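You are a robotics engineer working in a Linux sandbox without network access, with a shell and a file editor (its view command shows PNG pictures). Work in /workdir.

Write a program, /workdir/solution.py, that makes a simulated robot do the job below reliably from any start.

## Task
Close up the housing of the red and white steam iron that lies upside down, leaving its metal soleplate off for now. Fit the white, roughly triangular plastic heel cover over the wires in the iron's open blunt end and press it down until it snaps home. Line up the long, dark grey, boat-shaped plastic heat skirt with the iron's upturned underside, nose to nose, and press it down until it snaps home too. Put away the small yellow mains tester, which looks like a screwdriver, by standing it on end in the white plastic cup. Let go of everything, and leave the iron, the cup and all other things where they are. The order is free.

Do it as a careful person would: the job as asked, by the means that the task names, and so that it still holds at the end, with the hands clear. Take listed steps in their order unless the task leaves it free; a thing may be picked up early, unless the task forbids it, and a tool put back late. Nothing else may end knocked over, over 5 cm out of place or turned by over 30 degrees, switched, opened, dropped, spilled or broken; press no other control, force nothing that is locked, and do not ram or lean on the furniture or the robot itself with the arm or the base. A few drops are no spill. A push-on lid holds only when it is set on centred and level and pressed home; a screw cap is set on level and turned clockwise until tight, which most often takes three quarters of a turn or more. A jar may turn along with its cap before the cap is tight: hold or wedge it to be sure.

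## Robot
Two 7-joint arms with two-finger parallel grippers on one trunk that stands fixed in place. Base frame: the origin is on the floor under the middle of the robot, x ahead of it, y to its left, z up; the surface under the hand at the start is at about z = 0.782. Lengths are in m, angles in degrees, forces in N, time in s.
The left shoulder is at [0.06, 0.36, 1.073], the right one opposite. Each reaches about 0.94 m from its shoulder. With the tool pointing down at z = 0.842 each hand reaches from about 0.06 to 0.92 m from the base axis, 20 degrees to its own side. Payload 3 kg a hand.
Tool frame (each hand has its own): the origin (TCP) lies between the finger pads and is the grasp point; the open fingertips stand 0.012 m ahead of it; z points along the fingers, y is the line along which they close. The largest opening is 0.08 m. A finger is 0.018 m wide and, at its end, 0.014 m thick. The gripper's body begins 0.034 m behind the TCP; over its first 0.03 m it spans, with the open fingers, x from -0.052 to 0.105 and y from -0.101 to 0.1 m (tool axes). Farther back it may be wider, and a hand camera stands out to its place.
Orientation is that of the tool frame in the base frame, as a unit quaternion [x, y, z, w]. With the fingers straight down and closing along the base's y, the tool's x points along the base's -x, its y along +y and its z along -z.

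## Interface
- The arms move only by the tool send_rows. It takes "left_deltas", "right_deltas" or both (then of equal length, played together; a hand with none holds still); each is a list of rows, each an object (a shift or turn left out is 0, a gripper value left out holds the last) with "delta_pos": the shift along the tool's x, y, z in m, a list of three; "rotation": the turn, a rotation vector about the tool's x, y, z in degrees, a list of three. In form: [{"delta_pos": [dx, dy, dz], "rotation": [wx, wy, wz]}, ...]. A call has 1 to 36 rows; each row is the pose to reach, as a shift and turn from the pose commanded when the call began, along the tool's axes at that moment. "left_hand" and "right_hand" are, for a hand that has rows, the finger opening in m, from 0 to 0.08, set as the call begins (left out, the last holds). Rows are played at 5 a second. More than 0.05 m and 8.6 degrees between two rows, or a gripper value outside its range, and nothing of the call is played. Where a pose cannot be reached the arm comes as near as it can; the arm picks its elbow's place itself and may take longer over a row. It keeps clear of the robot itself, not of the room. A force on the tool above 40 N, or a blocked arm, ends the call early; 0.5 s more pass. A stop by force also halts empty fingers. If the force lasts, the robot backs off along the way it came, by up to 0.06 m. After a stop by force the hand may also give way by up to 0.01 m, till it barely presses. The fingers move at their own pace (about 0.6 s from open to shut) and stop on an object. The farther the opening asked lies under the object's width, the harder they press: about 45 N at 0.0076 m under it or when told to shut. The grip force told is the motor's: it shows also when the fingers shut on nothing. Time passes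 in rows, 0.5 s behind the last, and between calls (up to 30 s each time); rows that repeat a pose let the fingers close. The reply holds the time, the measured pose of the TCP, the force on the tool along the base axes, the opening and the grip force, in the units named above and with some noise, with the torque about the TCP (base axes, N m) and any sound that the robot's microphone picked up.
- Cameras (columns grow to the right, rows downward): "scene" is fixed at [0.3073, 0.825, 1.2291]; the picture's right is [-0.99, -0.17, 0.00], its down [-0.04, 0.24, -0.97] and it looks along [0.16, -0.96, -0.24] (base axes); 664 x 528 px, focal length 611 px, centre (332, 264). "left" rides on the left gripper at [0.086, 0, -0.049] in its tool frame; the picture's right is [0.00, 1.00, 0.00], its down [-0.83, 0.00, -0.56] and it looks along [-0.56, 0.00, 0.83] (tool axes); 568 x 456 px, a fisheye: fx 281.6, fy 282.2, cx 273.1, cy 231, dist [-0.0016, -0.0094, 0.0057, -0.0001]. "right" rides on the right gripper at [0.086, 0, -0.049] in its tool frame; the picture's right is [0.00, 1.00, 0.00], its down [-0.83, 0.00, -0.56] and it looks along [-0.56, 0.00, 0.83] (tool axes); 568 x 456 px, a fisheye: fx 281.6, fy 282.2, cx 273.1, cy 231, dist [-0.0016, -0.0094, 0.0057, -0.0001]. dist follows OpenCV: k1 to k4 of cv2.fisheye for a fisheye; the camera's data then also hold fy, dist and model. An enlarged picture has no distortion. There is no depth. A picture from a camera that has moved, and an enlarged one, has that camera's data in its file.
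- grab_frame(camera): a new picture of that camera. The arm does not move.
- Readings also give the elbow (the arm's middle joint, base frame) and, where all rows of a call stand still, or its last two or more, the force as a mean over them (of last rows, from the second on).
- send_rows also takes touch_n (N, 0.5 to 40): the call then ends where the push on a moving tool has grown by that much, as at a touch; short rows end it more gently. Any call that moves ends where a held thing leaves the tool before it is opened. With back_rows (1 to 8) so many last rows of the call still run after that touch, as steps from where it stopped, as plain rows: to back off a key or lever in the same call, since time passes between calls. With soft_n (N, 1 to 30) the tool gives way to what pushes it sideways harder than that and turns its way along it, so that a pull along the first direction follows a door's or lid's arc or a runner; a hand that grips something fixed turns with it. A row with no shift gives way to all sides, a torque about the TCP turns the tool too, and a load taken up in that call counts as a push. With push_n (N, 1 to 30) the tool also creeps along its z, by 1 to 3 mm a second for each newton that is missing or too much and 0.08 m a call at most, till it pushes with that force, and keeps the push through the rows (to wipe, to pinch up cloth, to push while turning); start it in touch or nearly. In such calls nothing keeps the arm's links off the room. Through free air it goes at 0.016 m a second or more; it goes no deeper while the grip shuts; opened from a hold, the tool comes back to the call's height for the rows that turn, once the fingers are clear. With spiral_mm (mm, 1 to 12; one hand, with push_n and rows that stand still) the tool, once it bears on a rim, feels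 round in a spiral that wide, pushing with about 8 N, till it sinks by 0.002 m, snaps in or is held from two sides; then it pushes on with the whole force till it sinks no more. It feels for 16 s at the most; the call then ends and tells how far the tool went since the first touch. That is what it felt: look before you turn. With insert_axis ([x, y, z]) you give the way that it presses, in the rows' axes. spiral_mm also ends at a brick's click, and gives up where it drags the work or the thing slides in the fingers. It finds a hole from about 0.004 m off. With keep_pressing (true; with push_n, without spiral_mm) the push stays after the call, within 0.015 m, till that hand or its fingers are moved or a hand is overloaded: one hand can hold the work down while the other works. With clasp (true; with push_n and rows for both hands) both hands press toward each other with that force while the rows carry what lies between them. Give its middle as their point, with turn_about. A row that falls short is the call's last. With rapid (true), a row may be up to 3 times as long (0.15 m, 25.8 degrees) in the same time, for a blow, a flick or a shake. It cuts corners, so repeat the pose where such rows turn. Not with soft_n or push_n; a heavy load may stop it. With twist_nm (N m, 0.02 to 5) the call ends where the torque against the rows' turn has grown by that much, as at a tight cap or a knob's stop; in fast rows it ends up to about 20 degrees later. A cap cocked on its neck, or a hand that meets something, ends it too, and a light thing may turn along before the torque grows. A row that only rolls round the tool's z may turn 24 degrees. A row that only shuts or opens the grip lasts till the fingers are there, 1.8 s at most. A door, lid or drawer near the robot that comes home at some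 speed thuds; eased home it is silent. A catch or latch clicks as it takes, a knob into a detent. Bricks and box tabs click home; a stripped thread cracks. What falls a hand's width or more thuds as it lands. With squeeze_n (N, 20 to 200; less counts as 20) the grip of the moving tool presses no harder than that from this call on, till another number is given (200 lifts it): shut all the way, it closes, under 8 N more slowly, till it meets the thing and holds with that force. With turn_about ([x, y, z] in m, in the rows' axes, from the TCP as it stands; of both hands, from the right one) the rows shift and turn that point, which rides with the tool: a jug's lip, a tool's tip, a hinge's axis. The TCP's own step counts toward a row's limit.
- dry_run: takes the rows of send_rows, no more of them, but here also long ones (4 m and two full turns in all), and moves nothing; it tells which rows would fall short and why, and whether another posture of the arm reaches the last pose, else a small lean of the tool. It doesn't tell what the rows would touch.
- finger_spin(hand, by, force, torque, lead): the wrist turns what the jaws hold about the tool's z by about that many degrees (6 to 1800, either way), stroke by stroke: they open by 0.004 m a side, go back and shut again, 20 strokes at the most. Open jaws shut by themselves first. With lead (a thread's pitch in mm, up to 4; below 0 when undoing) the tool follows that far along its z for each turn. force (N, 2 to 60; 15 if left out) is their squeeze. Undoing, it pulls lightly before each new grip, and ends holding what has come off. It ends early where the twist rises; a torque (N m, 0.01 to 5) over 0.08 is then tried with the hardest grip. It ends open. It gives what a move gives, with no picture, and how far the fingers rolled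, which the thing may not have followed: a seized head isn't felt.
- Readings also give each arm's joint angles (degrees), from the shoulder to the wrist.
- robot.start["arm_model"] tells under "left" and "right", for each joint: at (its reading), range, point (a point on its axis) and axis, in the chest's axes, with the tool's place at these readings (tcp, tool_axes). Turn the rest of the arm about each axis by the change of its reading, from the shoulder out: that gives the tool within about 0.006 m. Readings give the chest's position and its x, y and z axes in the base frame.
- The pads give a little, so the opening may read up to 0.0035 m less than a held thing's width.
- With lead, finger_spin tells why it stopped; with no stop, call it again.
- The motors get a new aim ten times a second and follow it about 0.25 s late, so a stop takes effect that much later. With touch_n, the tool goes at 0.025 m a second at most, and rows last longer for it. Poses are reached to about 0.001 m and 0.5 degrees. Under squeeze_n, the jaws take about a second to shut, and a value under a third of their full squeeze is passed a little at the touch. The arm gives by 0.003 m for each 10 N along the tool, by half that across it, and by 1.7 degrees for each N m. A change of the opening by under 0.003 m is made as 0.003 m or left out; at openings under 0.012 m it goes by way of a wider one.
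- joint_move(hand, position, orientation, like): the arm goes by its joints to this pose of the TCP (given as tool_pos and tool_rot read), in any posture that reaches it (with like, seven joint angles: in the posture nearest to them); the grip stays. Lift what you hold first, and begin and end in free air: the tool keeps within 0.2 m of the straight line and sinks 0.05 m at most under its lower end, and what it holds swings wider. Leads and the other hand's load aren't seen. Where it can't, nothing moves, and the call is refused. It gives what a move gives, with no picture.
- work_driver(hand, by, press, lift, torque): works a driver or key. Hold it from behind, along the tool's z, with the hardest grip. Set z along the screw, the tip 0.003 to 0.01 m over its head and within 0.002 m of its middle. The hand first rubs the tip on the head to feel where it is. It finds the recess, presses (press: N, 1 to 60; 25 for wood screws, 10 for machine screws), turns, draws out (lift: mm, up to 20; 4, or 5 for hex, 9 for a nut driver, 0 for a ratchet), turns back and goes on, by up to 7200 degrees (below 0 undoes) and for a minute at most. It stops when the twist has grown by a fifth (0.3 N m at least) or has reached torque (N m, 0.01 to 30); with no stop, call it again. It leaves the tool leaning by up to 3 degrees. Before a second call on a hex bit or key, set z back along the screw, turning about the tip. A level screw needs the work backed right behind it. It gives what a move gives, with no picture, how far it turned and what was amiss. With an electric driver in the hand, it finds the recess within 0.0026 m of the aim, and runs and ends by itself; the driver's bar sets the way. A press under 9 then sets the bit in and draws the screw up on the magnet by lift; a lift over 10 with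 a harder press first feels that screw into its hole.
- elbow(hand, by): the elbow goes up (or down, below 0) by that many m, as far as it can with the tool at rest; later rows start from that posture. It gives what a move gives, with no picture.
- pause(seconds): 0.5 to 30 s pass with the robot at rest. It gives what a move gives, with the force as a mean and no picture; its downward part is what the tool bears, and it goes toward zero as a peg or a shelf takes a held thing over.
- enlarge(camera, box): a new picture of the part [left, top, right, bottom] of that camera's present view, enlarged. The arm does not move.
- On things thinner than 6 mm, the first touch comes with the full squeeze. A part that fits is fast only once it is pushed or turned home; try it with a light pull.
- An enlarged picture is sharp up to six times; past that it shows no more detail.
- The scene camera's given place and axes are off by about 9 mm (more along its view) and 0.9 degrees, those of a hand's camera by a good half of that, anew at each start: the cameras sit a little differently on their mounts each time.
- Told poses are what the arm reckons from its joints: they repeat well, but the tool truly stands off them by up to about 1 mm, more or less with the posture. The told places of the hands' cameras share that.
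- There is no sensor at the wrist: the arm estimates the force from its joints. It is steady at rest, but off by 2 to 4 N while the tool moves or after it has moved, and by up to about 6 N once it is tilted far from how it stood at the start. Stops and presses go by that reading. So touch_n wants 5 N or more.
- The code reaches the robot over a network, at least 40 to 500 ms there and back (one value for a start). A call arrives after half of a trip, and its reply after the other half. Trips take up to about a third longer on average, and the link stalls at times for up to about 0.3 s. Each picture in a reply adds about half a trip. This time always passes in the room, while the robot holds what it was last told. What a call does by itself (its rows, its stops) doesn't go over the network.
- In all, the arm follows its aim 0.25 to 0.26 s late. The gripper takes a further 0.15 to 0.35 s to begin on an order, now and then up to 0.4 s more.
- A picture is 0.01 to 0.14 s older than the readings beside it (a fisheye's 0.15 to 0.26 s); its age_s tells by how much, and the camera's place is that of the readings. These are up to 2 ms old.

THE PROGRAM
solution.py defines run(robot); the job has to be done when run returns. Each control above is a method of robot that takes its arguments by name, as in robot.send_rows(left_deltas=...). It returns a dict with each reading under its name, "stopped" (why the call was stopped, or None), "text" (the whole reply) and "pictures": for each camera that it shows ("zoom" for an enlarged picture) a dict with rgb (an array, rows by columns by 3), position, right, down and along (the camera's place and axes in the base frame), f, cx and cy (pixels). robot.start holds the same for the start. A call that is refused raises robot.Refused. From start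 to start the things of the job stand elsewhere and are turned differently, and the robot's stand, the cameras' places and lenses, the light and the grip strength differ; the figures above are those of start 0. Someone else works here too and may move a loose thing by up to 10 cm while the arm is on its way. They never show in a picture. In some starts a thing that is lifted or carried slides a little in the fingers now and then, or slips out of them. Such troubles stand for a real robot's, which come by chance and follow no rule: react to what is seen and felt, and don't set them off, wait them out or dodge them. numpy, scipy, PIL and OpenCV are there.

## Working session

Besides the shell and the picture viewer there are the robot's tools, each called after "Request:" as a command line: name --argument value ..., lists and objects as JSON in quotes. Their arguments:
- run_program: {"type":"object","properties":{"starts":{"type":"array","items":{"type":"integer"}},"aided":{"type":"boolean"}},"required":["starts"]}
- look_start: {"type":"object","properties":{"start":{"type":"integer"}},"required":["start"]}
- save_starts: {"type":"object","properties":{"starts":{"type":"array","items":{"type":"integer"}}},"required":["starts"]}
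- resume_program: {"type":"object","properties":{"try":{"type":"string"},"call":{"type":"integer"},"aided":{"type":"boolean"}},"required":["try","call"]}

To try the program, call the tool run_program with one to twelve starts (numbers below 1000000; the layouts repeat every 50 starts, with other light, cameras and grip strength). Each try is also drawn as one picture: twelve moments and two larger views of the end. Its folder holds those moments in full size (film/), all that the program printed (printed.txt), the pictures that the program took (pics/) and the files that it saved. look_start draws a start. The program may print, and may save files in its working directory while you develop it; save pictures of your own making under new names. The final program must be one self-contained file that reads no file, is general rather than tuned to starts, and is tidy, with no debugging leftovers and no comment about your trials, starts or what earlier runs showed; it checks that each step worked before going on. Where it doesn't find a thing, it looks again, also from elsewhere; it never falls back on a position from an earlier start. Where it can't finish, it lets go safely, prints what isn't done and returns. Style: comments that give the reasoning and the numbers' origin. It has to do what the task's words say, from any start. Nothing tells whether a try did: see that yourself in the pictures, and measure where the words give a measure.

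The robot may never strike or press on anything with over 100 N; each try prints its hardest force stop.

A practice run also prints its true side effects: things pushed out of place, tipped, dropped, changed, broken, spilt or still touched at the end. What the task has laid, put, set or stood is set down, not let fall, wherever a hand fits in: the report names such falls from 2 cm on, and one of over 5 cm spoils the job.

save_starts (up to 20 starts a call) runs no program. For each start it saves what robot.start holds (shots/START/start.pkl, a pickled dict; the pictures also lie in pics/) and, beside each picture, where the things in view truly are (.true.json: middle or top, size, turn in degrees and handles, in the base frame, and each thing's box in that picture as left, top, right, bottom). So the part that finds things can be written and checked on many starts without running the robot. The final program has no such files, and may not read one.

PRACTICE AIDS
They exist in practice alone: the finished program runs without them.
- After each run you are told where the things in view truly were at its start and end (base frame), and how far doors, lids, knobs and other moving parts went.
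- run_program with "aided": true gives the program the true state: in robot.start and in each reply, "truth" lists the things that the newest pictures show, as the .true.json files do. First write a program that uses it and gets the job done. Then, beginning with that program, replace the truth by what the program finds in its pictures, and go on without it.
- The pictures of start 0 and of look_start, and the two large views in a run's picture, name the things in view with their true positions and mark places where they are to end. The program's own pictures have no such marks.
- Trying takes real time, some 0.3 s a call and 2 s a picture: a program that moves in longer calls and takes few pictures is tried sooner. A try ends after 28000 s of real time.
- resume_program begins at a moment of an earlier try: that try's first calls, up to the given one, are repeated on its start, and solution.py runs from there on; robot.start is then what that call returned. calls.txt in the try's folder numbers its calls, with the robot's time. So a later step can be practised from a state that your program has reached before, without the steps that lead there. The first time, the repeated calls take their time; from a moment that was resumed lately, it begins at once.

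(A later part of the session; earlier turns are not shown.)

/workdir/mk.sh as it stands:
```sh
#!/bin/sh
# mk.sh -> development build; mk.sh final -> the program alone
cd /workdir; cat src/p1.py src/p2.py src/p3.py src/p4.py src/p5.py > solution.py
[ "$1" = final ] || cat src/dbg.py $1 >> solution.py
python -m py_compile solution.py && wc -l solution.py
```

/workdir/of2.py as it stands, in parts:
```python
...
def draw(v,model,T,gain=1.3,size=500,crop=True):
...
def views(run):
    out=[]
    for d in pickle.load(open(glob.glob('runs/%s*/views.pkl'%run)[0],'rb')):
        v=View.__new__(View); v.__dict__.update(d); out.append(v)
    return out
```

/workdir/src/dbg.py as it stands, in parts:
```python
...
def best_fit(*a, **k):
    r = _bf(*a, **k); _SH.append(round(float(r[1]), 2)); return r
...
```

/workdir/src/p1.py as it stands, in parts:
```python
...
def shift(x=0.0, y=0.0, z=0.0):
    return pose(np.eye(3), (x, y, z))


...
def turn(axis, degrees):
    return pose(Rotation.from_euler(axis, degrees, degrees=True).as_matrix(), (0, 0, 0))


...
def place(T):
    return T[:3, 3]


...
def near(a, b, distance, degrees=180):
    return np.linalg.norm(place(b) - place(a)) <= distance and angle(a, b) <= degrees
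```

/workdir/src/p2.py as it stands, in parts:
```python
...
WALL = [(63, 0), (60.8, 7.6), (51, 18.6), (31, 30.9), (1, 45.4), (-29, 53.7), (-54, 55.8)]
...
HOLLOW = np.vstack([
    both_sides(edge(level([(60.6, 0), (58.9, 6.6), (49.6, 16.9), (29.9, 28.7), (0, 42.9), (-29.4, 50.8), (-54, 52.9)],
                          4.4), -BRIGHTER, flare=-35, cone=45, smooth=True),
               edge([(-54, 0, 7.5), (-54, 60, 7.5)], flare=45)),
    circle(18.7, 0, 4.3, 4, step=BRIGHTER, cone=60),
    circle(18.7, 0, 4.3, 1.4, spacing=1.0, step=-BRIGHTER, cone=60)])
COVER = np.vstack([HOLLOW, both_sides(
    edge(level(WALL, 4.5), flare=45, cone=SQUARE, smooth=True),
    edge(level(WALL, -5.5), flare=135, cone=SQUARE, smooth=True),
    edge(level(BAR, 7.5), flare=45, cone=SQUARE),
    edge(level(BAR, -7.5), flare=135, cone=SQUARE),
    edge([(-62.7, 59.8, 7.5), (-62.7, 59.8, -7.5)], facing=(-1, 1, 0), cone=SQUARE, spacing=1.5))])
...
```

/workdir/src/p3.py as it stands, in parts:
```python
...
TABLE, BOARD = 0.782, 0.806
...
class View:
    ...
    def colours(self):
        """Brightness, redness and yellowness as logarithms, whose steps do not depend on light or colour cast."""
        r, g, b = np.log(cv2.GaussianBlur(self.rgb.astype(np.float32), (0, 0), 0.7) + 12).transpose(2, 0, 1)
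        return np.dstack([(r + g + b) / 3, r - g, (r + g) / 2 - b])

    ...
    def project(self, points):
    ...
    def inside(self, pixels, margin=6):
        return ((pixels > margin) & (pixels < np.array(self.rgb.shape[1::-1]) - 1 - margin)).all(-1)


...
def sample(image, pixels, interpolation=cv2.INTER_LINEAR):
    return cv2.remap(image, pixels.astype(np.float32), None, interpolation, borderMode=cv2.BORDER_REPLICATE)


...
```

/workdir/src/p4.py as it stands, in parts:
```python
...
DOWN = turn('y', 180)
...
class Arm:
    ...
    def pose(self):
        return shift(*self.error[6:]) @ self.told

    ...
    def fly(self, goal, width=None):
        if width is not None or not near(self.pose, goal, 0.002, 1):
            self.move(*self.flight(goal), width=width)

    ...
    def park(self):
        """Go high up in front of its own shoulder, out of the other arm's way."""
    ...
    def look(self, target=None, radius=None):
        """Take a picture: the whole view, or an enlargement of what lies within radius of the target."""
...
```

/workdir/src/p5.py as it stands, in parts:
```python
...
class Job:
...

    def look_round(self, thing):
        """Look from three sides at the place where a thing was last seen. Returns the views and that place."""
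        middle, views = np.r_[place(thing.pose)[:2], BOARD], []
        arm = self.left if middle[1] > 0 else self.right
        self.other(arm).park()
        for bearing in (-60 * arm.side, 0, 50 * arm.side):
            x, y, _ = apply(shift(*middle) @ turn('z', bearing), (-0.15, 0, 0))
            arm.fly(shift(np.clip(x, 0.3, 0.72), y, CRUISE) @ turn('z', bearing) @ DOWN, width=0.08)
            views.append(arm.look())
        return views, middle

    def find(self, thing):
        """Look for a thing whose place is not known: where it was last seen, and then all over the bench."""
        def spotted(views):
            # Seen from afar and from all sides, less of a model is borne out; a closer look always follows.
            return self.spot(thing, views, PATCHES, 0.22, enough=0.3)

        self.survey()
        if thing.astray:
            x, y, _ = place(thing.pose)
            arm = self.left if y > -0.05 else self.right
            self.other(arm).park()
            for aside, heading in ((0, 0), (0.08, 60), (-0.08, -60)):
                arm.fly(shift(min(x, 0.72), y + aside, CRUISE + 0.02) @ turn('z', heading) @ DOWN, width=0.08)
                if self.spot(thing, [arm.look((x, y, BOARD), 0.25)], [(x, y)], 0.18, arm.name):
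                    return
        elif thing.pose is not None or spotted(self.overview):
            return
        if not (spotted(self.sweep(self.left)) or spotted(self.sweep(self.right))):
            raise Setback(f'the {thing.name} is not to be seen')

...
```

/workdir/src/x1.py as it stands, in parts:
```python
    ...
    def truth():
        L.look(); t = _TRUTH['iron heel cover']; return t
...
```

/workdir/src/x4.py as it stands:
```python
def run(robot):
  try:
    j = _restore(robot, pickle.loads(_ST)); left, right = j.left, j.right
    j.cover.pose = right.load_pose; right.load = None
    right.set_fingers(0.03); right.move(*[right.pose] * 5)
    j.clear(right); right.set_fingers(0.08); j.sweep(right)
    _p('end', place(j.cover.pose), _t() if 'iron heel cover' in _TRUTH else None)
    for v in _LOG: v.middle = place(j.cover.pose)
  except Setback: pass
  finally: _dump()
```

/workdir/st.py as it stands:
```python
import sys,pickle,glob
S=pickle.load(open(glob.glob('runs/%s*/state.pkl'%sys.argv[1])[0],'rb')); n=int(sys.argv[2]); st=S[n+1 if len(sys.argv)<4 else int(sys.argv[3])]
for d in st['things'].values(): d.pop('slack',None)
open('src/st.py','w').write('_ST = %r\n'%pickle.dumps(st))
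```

Request:
resume_program --try "040_start13" --call 116

```text
start 13: the program ran to its end; ended at 301 s after 18 calls; force stops 0; side effects: none; picture: runs/055_start13/film.png
truly, at the start (base frame, m): steam iron housing middle [0.901, -0.066, 0.867], turned 66.0 degrees; yellow mains tester middle [0.486, -0.13, 0.788], turned -90.0 degrees; plastic cup middle [0.393, -0.035, 0.83], turned 156.0 degrees; iron soleplate middle [0.713, -0.135, 0.815], turned 147.0 degrees; iron heel cover middle [0.541, 0.099, 0.789], turned -56.0 degrees; bit case lid middle [0.779, 0.1, 0.819], turned to -0.0 degrees (shut 0.0, open 165.0); red steam seal middle [0.733, 0.062, 0.809], turned -90.0 degrees; screwdriver bit case middle [0.776, 0.108, 0.81], turned -63.0 degrees; black rag middle [0.676, -0.425, 0.799], its own corners [[0.662, -0.26, 0.785], [0.586, -0.575, 0.785], [0.706, -0.574, 0.785], [0.779, -0.282, 0.809]], 56% lying open; large fibre router front antenna middle [0.814, 0.371, 0.838], turned to 4.4 degrees (shut 4.0, open 95.0); iron heat skirt middle [0.882, -0.034, 0.941], turned 57.0 degrees; large fibre router middle [0.885, 0.296, 0.831], turned -40.0 degrees; long red screwdriver middle [0.783, -0.239, 0.816], turned -87.0 degrees; pliers handle middle [0.822, -0.364, 0.812], turned to 0.0 degrees (shut 0.0, open 32.0); steel spring clip middle [0.793, -0.41, 0.808], turned -148.0 degrees
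truly, at the end (base frame, m): steam iron housing middle [0.901, -0.066, 0.867], turned 66.0 degrees; yellow mains tester middle [0.388, -0.032, 0.843], turned 82.0 degrees; plastic cup middle [0.393, -0.035, 0.83], turned 156.0 degrees; skirt's neutral contact middle [0.848, -0.12, 0.933], slid to -0.0 (shut 0.0, open 0.002); iron heat skirt middle [0.903, -0.046, 0.941], turned 66.0 degrees; braided iron cord middle [0.897, -0.044, 0.825]; brass terminal screw middle [0.789, -0.16, 0.823], turned to 360.0 degrees (shut 0.0, open 1080.0); small screw middle [0.744, 0.046, 0.809], turned 120.0 degrees; size nine star driver bit middle [0.802, 0.069, 0.813], turned -63.0 degrees; iron soleplate middle [0.713, -0.135, 0.815], turned 147.0 degrees; size eight star driver bit middle [0.797, 0.079, 0.813], turned -63.0 degrees; red steam seal middle [0.733, 0.062, 0.809], turned -90.0 degrees; steel terminal screw middle [0.767, -0.193, 0.823], turned to 0.0 degrees (shut 0.0, open 1080.0); bit case lid middle [0.779, 0.1, 0.819], turned to -0.0 degrees (shut 0.0, open 165.0); size seven star driver bit middle [0.792, 0.089, 0.813], turned -63.0 degrees; size seven cross driver bit middle [0.804, 0.089, 0.813], turned -63.0 degrees
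truly, parts that move: bit case lid turns from 0 (shut) to 165 (open) degrees: -0 at the start, -0 to -0 on the way, -0 at the end; large fibre router front antenna turns from 4 (shut) to 95 (open) degrees: 4.4 at the start, 4.4 to 4.4 on the way, 4.4 at the end; pliers handle turns from 0 (shut) to 32 (open) degrees: 0 at the start, 0 to 0 on the way, 0 at the end; skirt's neutral contact slides from 0 (shut) to 2 (open) mm: -0 at the start, -0 to -0 on the way, -0 at the end; skirt's live contact slides from 0 (shut) to 2 (open) mm: -0 at the start, -0 to -0 on the way, -0 at the end; brass terminal screw turns from 0 (shut) to 1080 (open) degrees: 360 at the start, 360 to 360 on the way, 360 at the end; steel terminal screw turns from 0 (shut) to 1080 (open) degrees: 0 at the start, 0 to 0 on the way, 0 at the end; fan motor shaft turns from 0 (shut) to 360 (open) degrees: -0 at the start, -0 to -0 on the way, -0 at the end
```

Request:
resume_program --try "040_start13" --call 115

```text
start 13: the program ran to its end; ended at 300 s after 18 calls; force stops 0; side effects: none; picture: runs/056_start13/film.png
truly, at the start (base frame, m): steam iron housing middle [0.901, -0.066, 0.867], turned 66.0 degrees; yellow mains tester middle [0.486, -0.13, 0.788], turned -90.0 degrees; plastic cup middle [0.393, -0.035, 0.83], turned 156.0 degrees; iron soleplate middle [0.713, -0.135, 0.815], turned 147.0 degrees; iron heel cover middle [0.541, 0.099, 0.789], turned -56.0 degrees; bit case lid middle [0.779, 0.1, 0.819], turned to -0.0 degrees (shut 0.0, open 165.0); red steam seal middle [0.733, 0.062, 0.809], turned -90.0 degrees; screwdriver bit case middle [0.776, 0.108, 0.81], turned -63.0 degrees; black rag middle [0.676, -0.425, 0.799], its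 own corners [[0.662, -0.26, 0.785], [0.586, -0.575, 0.785], [0.706, -0.574, 0.785], [0.779, -0.282, 0.809]], 56% lying open; large fibre router front antenna middle [0.814, 0.371, 0.838], turned to 4.4 degrees (shut 4.0, open 95.0); iron heat skirt middle [0.882, -0.034, 0.941], turned 57.0 degrees; large fibre router middle [0.885, 0.296, 0.831], turned -40.0 degrees; long red screwdriver middle [0.783, -0.239, 0.816], turned -87.0 degrees; pliers handle middle [0.822, -0.364, 0.812], turned to 0.0 degrees (shut 0.0, open 32.0); steel spring clip middle [0.793, -0.41, 0.808], turned -148.0 degrees
truly, at the end (base frame, m): steam iron housing middle [0.901, -0.066, 0.867], turned 66.0 degrees; yellow mains tester middle [0.388, -0.032, 0.843], turned 82.0 degrees; plastic cup middle [0.393, -0.035, 0.83], turned 156.0 degrees; iron heat skirt middle [0.903, -0.046, 0.941], turned 66.0 degrees; skirt's live contact middle [0.884, -0.136, 0.933], slid to -0.0 (shut 0.0, open 0.002); iron heel cover middle [0.802, -0.191, 0.86], turned 70.0 degrees; braided iron cord middle [0.897, -0.044, 0.825]; brass terminal screw middle [0.789, -0.16, 0.823], turned to 360.0 degrees (shut 0.0, open 1080.0); small screw middle [0.744, 0.046, 0.809], turned 120.0 degrees; size nine star driver bit middle [0.802, 0.069, 0.813], turned -63.0 degrees; iron soleplate middle [0.713, -0.135, 0.815], turned 147.0 degrees; size nine cross driver bit middle [0.814, 0.069, 0.813], turned -63.0 degrees; steel terminal screw middle [0.767, -0.193, 0.823], turned to 0.0 degrees (shut 0.0, open 1080.0); size eight star driver bit middle [0.797, 0.079, 0.813], turned -63.0 degrees; red steam seal middle [0.733, 0.062, 0.809], turned -90.0 degrees; size eight cross driver bit middle [0.809, 0.079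, 0.813], turned -63.0 degrees
truly, parts that move: bit case lid turns from 0 (shut) to 165 (open) degrees: -0 at the start, -0 to -0 on the way, -0 at the end; large fibre router front antenna turns from 4 (shut) to 95 (open) degrees: 4.4 at the start, 4.4 to 4.4 on the way, 4.4 at the end; pliers handle turns from 0 (shut) to 32 (open) degrees: 0 at the start, 0 to 0 on the way, 0 at the end; skirt's neutral contact slides from 0 (shut) to 2 (open) mm: -0 at the start, -0 to -0 on the way, -0 at the end; skirt's live contact slides from 0 (shut) to 2 (open) mm: -0 at the start, -0 to -0 on the way, -0 at the end; steel terminal screw turns from 0 (shut) to 1080 (open) degrees: 0 at the start, 0 to 0 on the way, 0 at the end; brass terminal screw turns from 0 (shut) to 1080 (open) degrees: 360 at the start, 360 to 360 on the way, 360 at the end; fan motor shaft turns from 0 (shut) to 360 (open) degrees: -0 at the start, -0 to -0 on the way, -0 at the end
```

Request:
resume_program --try "040_start13" --call 114

```text
start 13: the program ran to its end; ended at 298 s after 18 calls; force stops 0; side effects: none; picture: runs/057_start13/film.png
truly, at the start (base frame, m): steam iron housing middle [0.901, -0.066, 0.867], turned 66.0 degrees; yellow mains tester middle [0.486, -0.13, 0.788], turned -90.0 degrees; plastic cup middle [0.393, -0.035, 0.83], turned 156.0 degrees; iron soleplate middle [0.713, -0.135, 0.815], turned 147.0 degrees; iron heel cover middle [0.541, 0.099, 0.789], turned -56.0 degrees; bit case lid middle [0.779, 0.1, 0.819], turned to -0.0 degrees (shut 0.0, open 165.0); red steam seal middle [0.733, 0.062, 0.809], turned -90.0 degrees; screwdriver bit case middle [0.776, 0.108, 0.81], turned -63.0 degrees; black rag middle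 [0.676, -0.425, 0.799], its own corners [[0.662, -0.26, 0.785], [0.586, -0.575, 0.785], [0.706, -0.574, 0.785], [0.779, -0.282, 0.809]], 56% lying open; large fibre router front antenna middle [0.814, 0.371, 0.838], turned to 4.4 degrees (shut 4.0, open 95.0); iron heat skirt middle [0.882, -0.034, 0.941], turned 57.0 degrees; large fibre router middle [0.885, 0.296, 0.831], turned -40.0 degrees; long red screwdriver middle [0.783, -0.239, 0.816], turned -87.0 degrees; pliers handle middle [0.822, -0.364, 0.812], turned to 0.0 degrees (shut 0.0, open 32.0); steel spring clip middle [0.793, -0.41, 0.808], turned -148.0 degrees
truly, at the end (base frame, m): steam iron housing middle [0.901, -0.066, 0.867], turned 66.0 degrees; yellow mains tester middle [0.388, -0.032, 0.843], turned 82.0 degrees; plastic cup middle [0.393, -0.035, 0.83], turned 156.0 degrees; skirt's neutral contact middle [0.848, -0.12, 0.933], slid to -0.0 (shut 0.0, open 0.002); iron heat skirt middle [0.903, -0.046, 0.941], turned 66.0 degrees; braided iron cord middle [0.897, -0.044, 0.825]; brass terminal screw middle [0.789, -0.16, 0.823], turned to 360.0 degrees (shut 0.0, open 1080.0); small screw middle [0.744, 0.046, 0.809], turned 120.0 degrees; iron soleplate middle [0.713, -0.135, 0.815], turned 147.0 degrees; size nine cross driver bit middle [0.814, 0.069, 0.813], turned -63.0 degrees; size eight star driver bit middle [0.797, 0.079, 0.813], turned -63.0 degrees; red steam seal middle [0.733, 0.062, 0.809], turned -90.0 degrees; steel terminal screw middle [0.767, -0.193, 0.823], turned to -0.0 degrees (shut 0.0, open 1080.0); size eight cross driver bit middle [0.809, 0.079, 0.813], turned -63.0 degrees; bit case lid middle [0.779, 0.1, 0.819], turned to -0.0 degrees (shut 0.0, open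 165.0); size seven star driver bit middle [0.792, 0.089, 0.813], turned -63.0 degrees
truly, parts that move: bit case lid turns from 0 (shut) to 165 (open) degrees: -0 at the start, -0 to -0 on the way, -0 at the end; large fibre router front antenna turns from 4 (shut) to 95 (open) degrees: 4.4 at the start, 4.4 to 4.4 on the way, 4.4 at the end; pliers handle turns from 0 (shut) to 32 (open) degrees: 0 at the start, 0 to 0 on the way, 0 at the end; skirt's neutral contact slides from 0 (shut) to 2 (open) mm: -0 at the start, -0 to -0 on the way, -0 at the end; skirt's live contact slides from 0 (shut) to 2 (open) mm: -0 at the start, -0 to -0 on the way, -0 at the end; steel terminal screw turns from 0 (shut) to 1080 (open) degrees: 0 at the start, 0 to 0 on the way, -0 at the end; brass terminal screw turns from 0 (shut) to 1080 (open) degrees: 360 at the start, 360 to 360 on the way, 360 at the end; fan motor shaft turns from 0 (shut) to 360 (open) degrees: -0 at the start, -0 to -0 on the way, -0 at the end
```

Request:
resume_program --try "040_start13" --call 118

```text
start 13: the program ran to its end; ended at 305 s after 18 calls; force stops 0; side effects: none; picture: runs/058_start13/film.png
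truly, at the start (base frame, m): steam iron housing middle [0.901, -0.066, 0.867], turned 66.0 degrees; yellow mains tester middle [0.486, -0.13, 0.788], turned -90.0 degrees; plastic cup middle [0.393, -0.035, 0.83], turned 156.0 degrees; iron soleplate middle [0.713, -0.135, 0.815], turned 147.0 degrees; iron heel cover middle [0.541, 0.099, 0.789], turned -56.0 degrees; bit case lid middle [0.779, 0.1, 0.819], turned to -0.0 degrees (shut 0.0, open 165.0); red steam seal middle [0.733, 0.062, 0.809], turned -90.0 degrees; screwdriver bit case middle [0.776, 0.108, 0.81], turned -63.0 degrees; black rag middle [0.676, -0.425, 0.799], its own corners [[0.662, -0.26, 0.785], [0.586, -0.575, 0.785], [0.706, -0.574, 0.785], [0.779, -0.282, 0.809]], 56% lying open; large fibre router front antenna middle [0.814, 0.371, 0.838], turned to 4.4 degrees (shut 4.0, open 95.0); iron heat skirt middle [0.882, -0.034, 0.941], turned 57.0 degrees; large fibre router middle [0.885, 0.296, 0.831], turned -40.0 degrees; long red screwdriver middle [0.783, -0.239, 0.816], turned -87.0 degrees; pliers handle middle [0.822, -0.364, 0.812], turned to 0.0 degrees (shut 0.0, open 32.0); steel spring clip middle [0.793, -0.41, 0.808], turned -148.0 degrees
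truly, at the end (base frame, m): steam iron housing middle [0.901, -0.065, 0.867], turned 65.0 degrees; yellow mains tester middle [0.388, -0.032, 0.843], turned 82.0 degrees; plastic cup middle [0.393, -0.035, 0.83], turned 156.0 degrees; skirt's neutral contact middle [0.847, -0.118, 0.933], slid to -0.0 (shut 0.0, open 0.002); iron heat skirt middle [0.903, -0.045, 0.941], turned 65.0 degrees; skirt's live contact middle [0.884, -0.135, 0.933], slid to -0.0 (shut 0.0, open 0.002); iron heel cover middle [0.833, -0.196, 0.87], turned 65.0 degrees; braided iron cord middle [0.897, -0.044, 0.825]; brass terminal screw middle [0.789, -0.16, 0.823], turned to 360.0 degrees (shut 0.0, open 1080.0); size ten star driver bit middle [0.807, 0.059, 0.813], turned -63.0 degrees; small screw middle [0.744, 0.046, 0.809], turned 120.0 degrees; iron soleplate middle [0.713, -0.135, 0.815], turned 147.0 degrees; size eight star driver bit middle [0.797, 0.079, 0.813], turned -63.0 degrees; steel terminal screw middle [0.767, -0.193, 0.823], turned to 0.0 degrees (shut 0.0, open 1080.0); red steam seal middle [0.733, 0.062, 0.809], turned -90.0 degrees; size eight cross driver bit middle [0.809, 0.079, 0.813], turned -63.0 degrees
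truly, parts that move: bit case lid turns from 0 (shut) to 165 (open) degrees: -0 at the start, -0 to -0 on the way, -0 at the end; large fibre router front antenna turns from 4 (shut) to 95 (open) degrees: 4.4 at the start, 4.4 to 4.4 on the way, 4.4 at the end; pliers handle turns from 0 (shut) to 32 (open) degrees: 0 at the start, 0 to 0 on the way, 0 at the end; skirt's neutral contact slides from 0 (shut) to 2 (open) mm: -0 at the start, -0 to -0 on the way, -0 at the end; skirt's live contact slides from 0 (shut) to 2 (open) mm: -0 at the start, -0 to -0 on the way, -0 at the end; brass terminal screw turns from 0 (shut) to 1080 (open) degrees: 360 at the start, 360 to 360 on the way, 360 at the end; steel terminal screw turns from 0 (shut) to 1080 (open) degrees: 0 at the start, 0 to 0 on the way, 0 at the end; fan motor shaft turns from 0 (shut) to 360 (open) degrees: -0 at the start, -0 to -0 on the way, -0 at the end
```

```bash
cd /workdir && cat > /tmp/t3.py <<'E'
exec(open('of2.py').read())
import sys
B=views('037_start13')[6:12]
def gained(before, after):
    d=cv2.GaussianBlur(after.colours-before.colours,(0,0),1.0)
    d-=np.median(d,axis=(0,1))
    change=np.maximum(d[...,0],2*np.hypot(d[...,1],d[...,2]))
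    c=cv2.GaussianBlur(after.colours,(0,0),1.0)
    white=np.percentile(c[...,0],97)
    pale=(c[...,0]>white-0.9)&(np.hypot(c[...,1],c[...,2])<0.2)
    return np.clip(change/0.06-0.5,0,1)*pale
rows=[]
for r in sys.argv[1:]:
    V=views(r)[-6:]
    rows.append(np.hstack([cv2.resize(np.where(gained(b,a)[...,None]>0.5,(255,0,255),a.rgb).astype(np.uint8),(320,257),interpolation=cv2.INTER_AREA) for b,a in zip(B,V)]))
cv2.imwrite('/tmp/m.png',np.vstack(rows)[...,::-1])
E
python /tmp/t3.py 054 055 056 057 058
```

```text
(no output)
```

View /tmp/m.png

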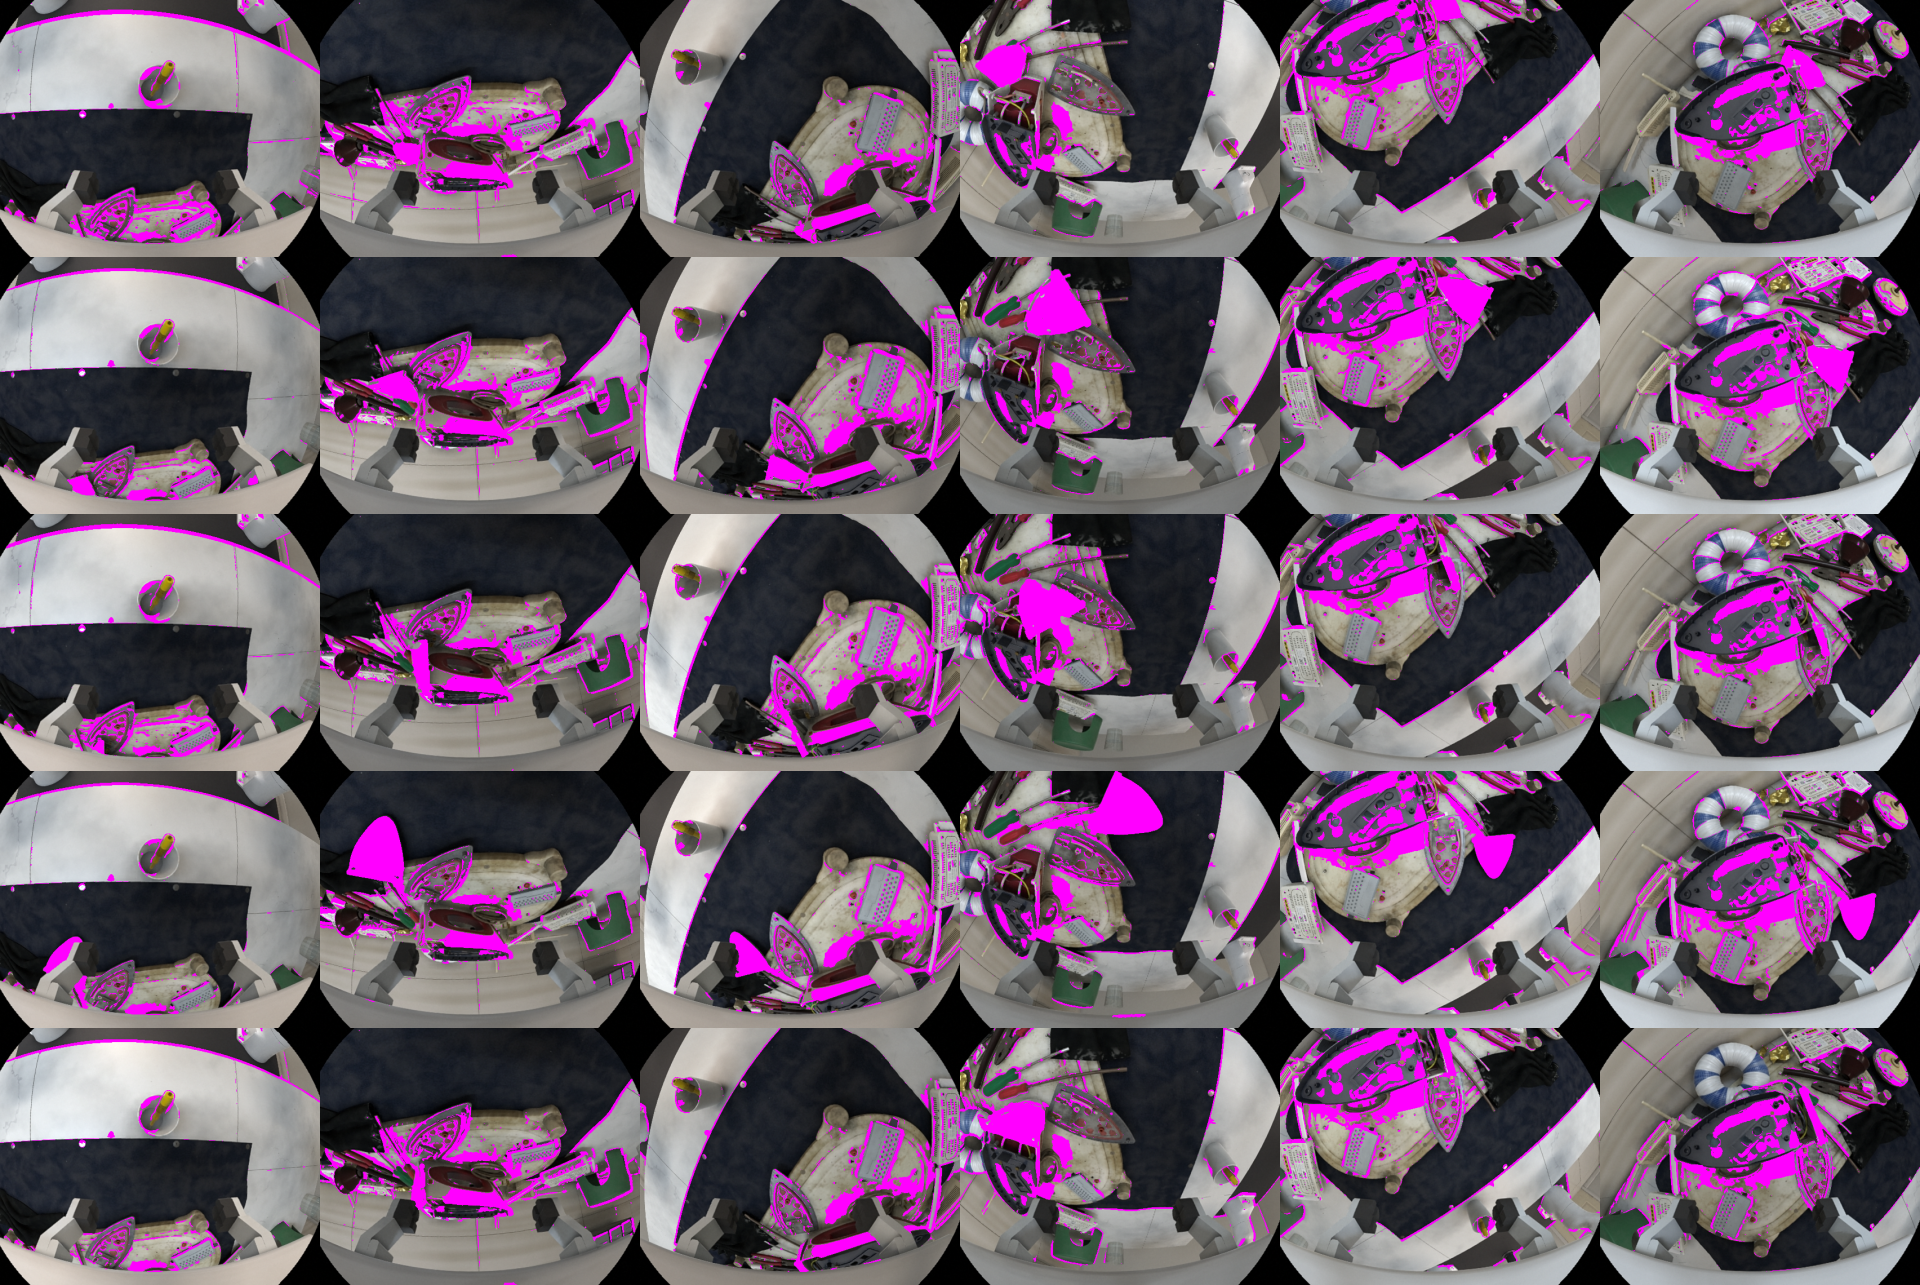

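```bash
cd /workdir && cat > /tmp/t3.py <<'E'
exec(open('of2.py').read())
import sys
from scipy.ndimage import uniform_filter
B=views('037_start13')[6:12]
FREE = np.array([0.02, 0.02, 0.02, 0.1, 0.1, 0.2])
OUT=COVER[len(HOLLOW):]
def newly_pale(before, after):
    change = after.colours - before.colours
    change -= np.median(change, axis=(0, 1))
    changed = cv2.blur(np.maximum(change[..., 0], 2 * np.hypot(change[..., 1], change[..., 2])), (3, 3)) > 0.07
    bright, red, yellow = after.colours.transpose(2, 0, 1)
    pale = (bright > np.percentile(bright, 97) - 0.9) & (np.hypot(red, yellow) < 0.2)
    return cv2.morphologyEx(np.float32(changed & pale), cv2.MORPH_OPEN, np.ones((3, 3)))
def fit_into(points, masks, views, cell=0.005):
    cells = np.mgrid[0.2:1.1:cell, -0.55:0.45:cell, TABLE - 0.07:TABLE + 0.22:cell].transpose(1, 2, 3, 0)
    votes = 0
    for m, v in zip(masks, views):
        px = v.project(cells.reshape(len(cells), -1, 3))
        votes = votes + sample(m, px) * v.inside(px)
    votes = votes.reshape(cells.shape[:3]); votes[cells[..., 2] < TABLE] = 0
    m = 14
    inner = uniform_filter(votes, 3)[m:-m:2, m:-m:2, m:-m:2]
    top = np.column_stack(np.unravel_index(np.argsort(-inner.ravel())[:600], inner.shape)) * 2 + m
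    turns = Rotation.random(4000, 0).as_matrix()
    strides = np.array(votes.strides) // votes.itemsize
    offsets = np.round(np.einsum('rij,pj->rpi', turns, points) / cell).astype(int) @ strides
    flat = votes.ravel()
    score = np.array([flat[offsets + c].mean(1) for c in top @ strides])
    out = []
    for k in np.argsort(-score.ravel())[:3000]:
        c, r = divmod(k, len(turns)); T = pose(turns[r], cells[tuple(top[c])])
        if not any(near(T, U, 0.02, 25) or near(T @ turn('x', 180), U, 0.02, 25) for U, _ in out): out.append((T, score[c, r]))
        if len(out) == 10: break
    return out
rows=[]
W=np.array(WALL+[(-60,57),(-60,25)],float); W=np.vstack([W,W[1:]*(1,-1)]); PTS=np.c_[np.vstack([W*0.95,W[::2]*0.5]),np.zeros(len(W)+len(W[::2]))]/1000
for r,r0 in zip(sys.argv[1::2],sys.argv[2::2]):
    V=views(r)[-6:]; t=np.array(views(r0)[-1].truth['iron heel cover']['centre']); t0=time.time()
    G=fit_into(PTS,[newly_pale(b,a) for b,a in zip(B,V)],V); print(r,'time',time.time()-t0)
    best=None
    for T,s in G:
        U,sh=best_fit(OUT,[T],FREE,V); U,sh=best_fit(OUT,[U],FREE,V)
        print('  %.2f'%s,((place(T)-t)*1000).round(0),'->',((place(U)-t)*1000).round(0),U[2,:3].round(2),'%.2f'%sh)
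        if best is None or sh>best[1]: best=U,sh
    rows.append(np.hstack([cv2.copyMakeBorder(im,0,300-im.shape[0],0,300-im.shape[1],0) for im in [draw(v,OUT,best[0],size=300) for v in V]]))
cv2.imwrite('/tmp/m.png',np.vstack(rows)[...,::-1])
E
python /tmp/t3.py 054 047 055 048 056 049 057 050 058 052
```

```text
054 time 1.436476469039917
  4.34 [-88. 178. -25.] -> [-87. 178. -25.] [-0.21 -0.7   0.68] 0.18
  4.14 [-78. 178. -25.] -> [-77. 179. -27.] [-0.15 -0.78 -0.61] 0.19
  4.11 [-88. 188. -15.] -> [-87. 187. -16.] [-0.51 -0.72 -0.47] 0.19
  4.10 [-88. 148. -15.] -> [-88. 147. -15.] [-0.32  0.86  0.4 ] 0.22
  4.08 [-78. 188. -15.] -> [-78. 187. -15.] [-0.64  0.61 -0.46] 0.18
  4.05 [-88. 198. -25.] -> [-88. 196. -25.] [-0.37 -0.52  0.77] 0.18
  4.03 [-88. 168.  -5.] -> [-88. 170.  -2.] [-0.73  0.48  0.48] 0.21
  4.00 [-78. 168. -15.] -> [-78. 168. -12.] [-0.46 -0.8  -0.39] 0.19
  3.98 [-88. 158. -25.] -> [-87. 159. -24.] [-0.12 -0.74 -0.66] 0.20
  3.98 [-88. 188. -25.] -> [-89. 186. -25.] [-0.44  0.4   0.8 ] 0.19
055 time 1.4343557357788086
  5.44 [-18.  -5. -10.] -> [-17.  -2.  -9.] [0.59 0.1  0.8 ] 0.27
  5.25 [ -8.  -5. -20.] -> [ -6.  -6. -21.] [-0.05  0.58  0.81] 0.25
  5.22 [ -8.  -5. -10.] -> [ -8.  -2. -10.] [-0.71 -0.25  0.66] 0.19
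  5.20 [  2.  -5. -10.] -> [  3.  -6. -10.] [-0.68  0.27  0.68] 0.21
  5.17 [-18.  -5.  10.] -> [-18.  -7.   9.] [ 0.48 -0.22  0.85] 0.26
  5.12 [-18.  -5. -20.] -> [-18.  -4. -21.] [ 0.52  0.01 -0.86] 0.23
  5.11 [ -8.   5. -10.] -> [ -9.   5. -12.] [ 0.25  0.25 -0.93] 0.33
  5.10 [-8.  5.  0.] -> [-9.  4. -1.] [ 0.09  0.8  -0.59] 0.18
  5.09 [ -8. -15. -20.] -> [ -5. -14. -19.] [-0.48 -0.47 -0.74] 0.23
  5.07 [ -8.  -5. -10.] -> [ -9.  -6. -10.] [ 0.64  0.06 -0.76] 0.21
056 time 1.398045539855957
  4.24 [  8. 131. -48.] -> [  9. 132. -50.] [-0.29  0.54 -0.79] 0.17
  4.20 [  8. 131. -48.] -> [  8. 131. -49.] [-0.18 -0.77 -0.61] 0.17
  4.16 [-42.  11.   2.] -> [-43.  11.   4.] [-0.79 -0.53  0.33] 0.27
  4.13 [-32.  11.  12.] -> [-31.  11.  13.] [-0.45  0.86 -0.23] 0.27
  4.13 [  8. 111. -38.] -> [  8. 110. -36.] [-0.53  0.59  0.61] 0.18
  4.10 [ -2. 151. -48.] -> [ -4. 150. -44.] [-0.36 -0.55 -0.76] 0.18
  4.02 [ -2. 131. -38.] -> [ -1. 132. -40.] [-0.32  0.86  0.39] 0.20
  4.01 [-42.  21.  32.] -> [-41.  20.  30.] [-0.79 -0.51  0.33] 0.26
  4.01 [-22.  11.  22.] -> [-22.  10.  23.] [-0.79 -0.51  0.34] 0.26
  4.01 [ -2. 161. -48.] -> [ -2. 161. -48.] [-0.32 -0.55  0.77] 0.17
057 time 1.290306806564331
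  5.38 [2. 1. 4.] -> [0. 1. 1.] [-0.3  -0.09 -0.95] 0.69
  5.30 [ 12. -19.   4.] -> [ 12. -18.   2.] [-0.1   0.54  0.83] 0.27
  5.26 [ 2.  1. -6.] -> [  1.  -2. -11.] [-0.11  0.22 -0.97] 0.39
  5.10 [52. -9.  4.] -> [50. -9.  9.] [-0.07  0.59  0.8 ] 0.28
  5.09 [ 2. -9.  4.] -> [ 2. -9.  5.] [-0.32  0.68 -0.66] 0.22
  5.07 [52. -9.  4.] -> [50. -9.  6.] [-0.38 -0.58  0.72] 0.21
  5.07 [  2. -19.  14.] -> [  2. -21.  17.] [-0.14 -0.89 -0.43] 0.26
  5.06 [32.  1. 14.] -> [31. -1. 15.] [-0.54  0.58 -0.61] 0.21
  5.06 [42. 11. 14.] -> [42.  9. 12.] [-0.26 -0.76 -0.59] 0.21
  5.02 [12.  1.  4.] -> [13.  1.  5.] [-0.45 -0.52  0.73] 0.21
058 time 1.419788122177124
  4.28 [-23. 136. -58.] -> [-23. 133. -59.] [-0.12 -0.76 -0.64] 0.19
  4.27 [-23. 136. -58.] -> [-23. 137. -58.] [-0.31  0.54 -0.78] 0.18
  4.19 [-33. 166. -48.] -> [-33. 165. -45.] [-0.21 -0.7   0.69] 0.23
  4.11 [-23. 156. -48.] -> [-24. 157. -47.] [-0.53  0.67  0.52] 0.17
  4.10 [-33. 136. -48.] -> [-33. 136. -47.] [-0.31  0.86  0.4 ] 0.20
  4.01 [-33. 136. -48.] -> [-32. 136. -48.] [-0.21  0.86 -0.46] 0.17
  3.99 [-23. 146. -48.] -> [-23. 145. -48.] [-0.65  0.6  -0.47] 0.18
  3.99 [-33. 136. -48.] -> [-33. 137. -46.] [-0.46  0.54  0.7 ] 0.23
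  3.98 [-23. 116. -48.] -> [-25. 115. -48.] [-0.61 -0.58 -0.55] 0.16
  3.97 [-33. 156. -58.] -> [-33. 156. -56.] [-0.41  0.44  0.8 ] 0.19
```

```bash
cd /workdir && python - <<'E'
s=open('src/p5.py').read()
a=s.index("    def look_round(self, thing):"); b=s.index("    def find(self, thing):")
s=s[:a]+'''    def look_round(self):
        """Look at the part of the bench over which the cover is carried from four sides, always the same ones."""
        self.left.park()
        views = []
        for bearing in (120, 60, 0, -60):
            self.right.fly(shift(0.72, -0.14, 1.12) @ turn('z', bearing) @ shift(x=-0.14) @ DOWN, width=0.08)
            views.append(self.right.look())
        return views

'''+s[b:]
open('src/p5.py','w').write(s)
E
sed -i 's/right.set_fingers(0.08); j.sweep(right)/j.look_round()/' src/x4.py; ./mk.sh "src/st.py src/x4.py"
```

```text
1326 solution.py
```

Request:
resume_program --try "040_start13" --call 112

```text
start 13: the program ran to its end; ended at 287 s after 13 calls; force stops 0; side effects: none; picture: runs/059_start13/film.png
truly, at the start (base frame, m): steam iron housing middle [0.901, -0.066, 0.867], turned 66.0 degrees; yellow mains tester middle [0.486, -0.13, 0.788], turned -90.0 degrees; plastic cup middle [0.393, -0.035, 0.83], turned 156.0 degrees; iron soleplate middle [0.713, -0.135, 0.815], turned 147.0 degrees; iron heel cover middle [0.541, 0.099, 0.789], turned -56.0 degrees; bit case lid middle [0.779, 0.1, 0.819], turned to -0.0 degrees (shut 0.0, open 165.0); red steam seal middle [0.733, 0.062, 0.809], turned -90.0 degrees; screwdriver bit case middle [0.776, 0.108, 0.81], turned -63.0 degrees; black rag middle [0.676, -0.425, 0.799], its own corners [[0.662, -0.26, 0.785], [0.586, -0.575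, 0.785], [0.706, -0.574, 0.785], [0.779, -0.282, 0.809]], 56% lying open; large fibre router front antenna middle [0.814, 0.371, 0.838], turned to 4.4 degrees (shut 4.0, open 95.0); iron heat skirt middle [0.882, -0.034, 0.941], turned 57.0 degrees; large fibre router middle [0.885, 0.296, 0.831], turned -40.0 degrees; long red screwdriver middle [0.783, -0.239, 0.816], turned -87.0 degrees; pliers handle middle [0.822, -0.364, 0.812], turned to 0.0 degrees (shut 0.0, open 32.0); steel spring clip middle [0.793, -0.41, 0.808], turned -148.0 degrees
truly, at the end (base frame, m): steam iron housing middle [0.901, -0.066, 0.867], turned 66.0 degrees; yellow mains tester middle [0.388, -0.032, 0.843], turned 82.0 degrees; plastic cup middle [0.393, -0.035, 0.83], turned 156.0 degrees; skirt's neutral contact middle [0.848, -0.12, 0.933], slid to -0.0 (shut 0.0, open 0.002); iron heat skirt middle [0.903, -0.046, 0.941], turned 66.0 degrees; skirt's live contact middle [0.884, -0.136, 0.933], slid to -0.0 (shut 0.0, open 0.002); small screw middle [0.744, 0.046, 0.809], turned 120.0 degrees; red steam seal middle [0.733, 0.062, 0.809], turned -90.0 degrees; iron soleplate middle [0.713, -0.135, 0.815], turned 147.0 degrees; bit case lid middle [0.779, 0.1, 0.819], turned to -0.0 degrees (shut 0.0, open 165.0); screwdriver bit case middle [0.776, 0.108, 0.81], turned -63.0 degrees; brass terminal screw middle [0.789, -0.16, 0.823], turned to 360.0 degrees (shut 0.0, open 1080.0); steel terminal screw middle [0.767, -0.193, 0.823], turned to 0.0 degrees (shut 0.0, open 1080.0); braided iron cord middle [0.897, -0.044, 0.825]; iron heel cover middle [0.458, -0.131, 0.789], turned -173.0 degrees; large fibre router front antenna middle [0.814, 0.371, 0.838], turned to 4.4 degrees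 (shut 4.0, open 95.0)
truly, parts that move: bit case lid turns from 0 (shut) to 165 (open) degrees: -0 at the start, -0 to -0 on the way, -0 at the end; large fibre router front antenna turns from 4 (shut) to 95 (open) degrees: 4.4 at the start, 4.4 to 4.4 on the way, 4.4 at the end; pliers handle turns from 0 (shut) to 32 (open) degrees: 0 at the start, 0 to 0 on the way, 0 at the end; skirt's neutral contact slides from 0 (shut) to 2 (open) mm: -0 at the start, -0 to -0 on the way, -0 at the end; large fibre router back antenna turns from 18 (shut) to 95 (open) degrees: 17.7 at the start, 17.7 to 17.7 on the way, 17.7 at the end; skirt's live contact slides from 0 (shut) to 2 (open) mm: -0 at the start, -0 to -0 on the way, -0 at the end; fan motor shaft turns from 0 (shut) to 360 (open) degrees: -0 at the start, -0 to -0 on the way, -0 at the end; steel terminal screw turns from 0 (shut) to 1080 (open) degrees: 0 at the start, 0 to 0 on the way, 0 at the end
```

Request:
resume_program --try "040_start13" --call 117

```text
start 13: the program ran to its end; ended at 295 s after 13 calls; force stops 0; side effects: none; picture: runs/060_start13/film.png
truly, at the start (base frame, m): steam iron housing middle [0.901, -0.066, 0.867], turned 66.0 degrees; yellow mains tester middle [0.486, -0.13, 0.788], turned -90.0 degrees; plastic cup middle [0.393, -0.035, 0.83], turned 156.0 degrees; iron soleplate middle [0.713, -0.135, 0.815], turned 147.0 degrees; iron heel cover middle [0.541, 0.099, 0.789], turned -56.0 degrees; bit case lid middle [0.779, 0.1, 0.819], turned to -0.0 degrees (shut 0.0, open 165.0); red steam seal middle [0.733, 0.062, 0.809], turned -90.0 degrees; screwdriver bit case middle [0.776, 0.108, 0.81], turned -63.0 degrees; black rag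 middle [0.676, -0.425, 0.799], its own corners [[0.662, -0.26, 0.785], [0.586, -0.575, 0.785], [0.706, -0.574, 0.785], [0.779, -0.282, 0.809]], 56% lying open; large fibre router front antenna middle [0.814, 0.371, 0.838], turned to 4.4 degrees (shut 4.0, open 95.0); iron heat skirt middle [0.882, -0.034, 0.941], turned 57.0 degrees; large fibre router middle [0.885, 0.296, 0.831], turned -40.0 degrees; long red screwdriver middle [0.783, -0.239, 0.816], turned -87.0 degrees; pliers handle middle [0.822, -0.364, 0.812], turned to 0.0 degrees (shut 0.0, open 32.0); steel spring clip middle [0.793, -0.41, 0.808], turned -148.0 degrees
truly, at the end (base frame, m): steam iron housing middle [0.901, -0.066, 0.867], turned 66.0 degrees; yellow mains tester middle [0.388, -0.032, 0.843], turned 82.0 degrees; plastic cup middle [0.393, -0.035, 0.83], turned 156.0 degrees; iron heat skirt middle [0.903, -0.046, 0.941], turned 66.0 degrees; small screw middle [0.744, 0.046, 0.809], turned 120.0 degrees; red steam seal middle [0.733, 0.062, 0.809], turned -90.0 degrees; iron soleplate middle [0.713, -0.135, 0.815], turned 147.0 degrees; bit case lid middle [0.779, 0.1, 0.819], turned to -0.0 degrees (shut 0.0, open 165.0); size ten star driver bit middle [0.807, 0.059, 0.813], turned -63.0 degrees; size eight star driver bit middle [0.797, 0.079, 0.813], turned -63.0 degrees; size seven star driver bit middle [0.792, 0.089, 0.813], turned -63.0 degrees; size six star driver bit middle [0.787, 0.099, 0.813], turned -63.0 degrees; screwdriver bit case middle [0.776, 0.108, 0.81], turned -63.0 degrees; brass terminal screw middle [0.789, -0.16, 0.823], turned to 360.0 degrees (shut 0.0, open 1080.0); size five star driver bit middle [0.782, 0.109, 0.813], turned -63.0 degrees;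 size four star driver bit middle [0.776, 0.119, 0.813], turned -63.0 degrees
truly, parts that move: bit case lid turns from 0 (shut) to 165 (open) degrees: -0 at the start, -0 to -0 on the way, -0 at the end; large fibre router front antenna turns from 4 (shut) to 95 (open) degrees: 4.4 at the start, 4.4 to 4.4 on the way, 4.4 at the end; pliers handle turns from 0 (shut) to 32 (open) degrees: 0 at the start, 0 to 0 on the way, 0 at the end; skirt's neutral contact slides from 0 (shut) to 2 (open) mm: -0 at the start, -0 to -0 on the way, -0 at the end; skirt's live contact slides from 0 (shut) to 2 (open) mm: -0 at the start, -0 to -0 on the way, -0 at the end; brass terminal screw turns from 0 (shut) to 1080 (open) degrees: 360 at the start, 360 to 360 on the way, 360 at the end; steel terminal screw turns from 0 (shut) to 1080 (open) degrees: 0 at the start, 0 to 0 on the way, 0 at the end; fan motor shaft turns from 0 (shut) to 360 (open) degrees: -0 at the start, -0 to -0 on the way, -0 at the end
```

Request:
resume_program --try "040_start13" --call 116

```text
start 13: the program ran to its end; ended at 293 s after 13 calls; force stops 0; side effects: none; picture: runs/061_start13/film.png
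truly, at the start (base frame, m): steam iron housing middle [0.901, -0.066, 0.867], turned 66.0 degrees; yellow mains tester middle [0.486, -0.13, 0.788], turned -90.0 degrees; plastic cup middle [0.393, -0.035, 0.83], turned 156.0 degrees; iron soleplate middle [0.713, -0.135, 0.815], turned 147.0 degrees; iron heel cover middle [0.541, 0.099, 0.789], turned -56.0 degrees; bit case lid middle [0.779, 0.1, 0.819], turned to -0.0 degrees (shut 0.0, open 165.0); red steam seal middle [0.733, 0.062, 0.809], turned -90.0 degrees; screwdriver bit case middle [0.776, 0.108, 0.81], turned -63.0 degrees; black rag middle [0.676, -0.425, 0.799], its own corners [[0.662, -0.26, 0.785], [0.586, -0.575, 0.785], [0.706, -0.574, 0.785], [0.779, -0.282, 0.809]], 56% lying open; large fibre router front antenna middle [0.814, 0.371, 0.838], turned to 4.4 degrees (shut 4.0, open 95.0); iron heat skirt middle [0.882, -0.034, 0.941], turned 57.0 degrees; large fibre router middle [0.885, 0.296, 0.831], turned -40.0 degrees; long red screwdriver middle [0.783, -0.239, 0.816], turned -87.0 degrees; pliers handle middle [0.822, -0.364, 0.812], turned to 0.0 degrees (shut 0.0, open 32.0); steel spring clip middle [0.793, -0.41, 0.808], turned -148.0 degrees
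truly, at the end (base frame, m): steam iron housing middle [0.901, -0.066, 0.867], turned 66.0 degrees; yellow mains tester middle [0.388, -0.032, 0.843], turned 82.0 degrees; plastic cup middle [0.393, -0.035, 0.83], turned 156.0 degrees; iron heat skirt middle [0.903, -0.046, 0.941], turned 66.0 degrees; small screw middle [0.744, 0.046, 0.809], turned 120.0 degrees; red steam seal middle [0.733, 0.062, 0.809], turned -90.0 degrees; iron soleplate middle [0.713, -0.135, 0.815], turned 147.0 degrees; bit case lid middle [0.779, 0.1, 0.819], turned to -0.0 degrees (shut 0.0, open 165.0); size nine star driver bit middle [0.802, 0.069, 0.813], turned -63.0 degrees; size eight star driver bit middle [0.797, 0.079, 0.813], turned -63.0 degrees; size seven star driver bit middle [0.792, 0.089, 0.813], turned -63.0 degrees; size six star driver bit middle [0.787, 0.099, 0.813], turned -63.0 degrees; screwdriver bit case middle [0.776, 0.108, 0.81], turned -63.0 degrees; brass terminal screw middle [0.789, -0.16, 0.823], turned to 360.0 degrees (shut 0.0, open 1080.0); size five star driver bit middle [0.782, 0.109, 0.813], turned -63.0 degrees; size four star driver bit middle [0.776, 0.119, 0.813], turned -63.0 degrees
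truly, parts that move: bit case lid turns from 0 (shut) to 165 (open) degrees: -0 at the start, -0 to -0 on the way, -0 at the end; large fibre router front antenna turns from 4 (shut) to 95 (open) degrees: 4.4 at the start, 4.4 to 4.4 on the way, 4.4 at the end; pliers handle turns from 0 (shut) to 32 (open) degrees: 0 at the start, 0 to 0 on the way, 0 at the end; skirt's neutral contact slides from 0 (shut) to 2 (open) mm: -0 at the start, -0 to -0 on the way, -0 at the end; skirt's live contact slides from 0 (shut) to 2 (open) mm: -0 at the start, -0 to -0 on the way, -0 at the end; brass terminal screw turns from 0 (shut) to 1080 (open) degrees: 360 at the start, 360 to 360 on the way, 360 at the end; steel terminal screw turns from 0 (shut) to 1080 (open) degrees: 0 at the start, 0 to 0 on the way, 0 at the end; fan motor shaft turns from 0 (shut) to 360 (open) degrees: -0 at the start, -0 to -0 on the way, -0 at the end
```

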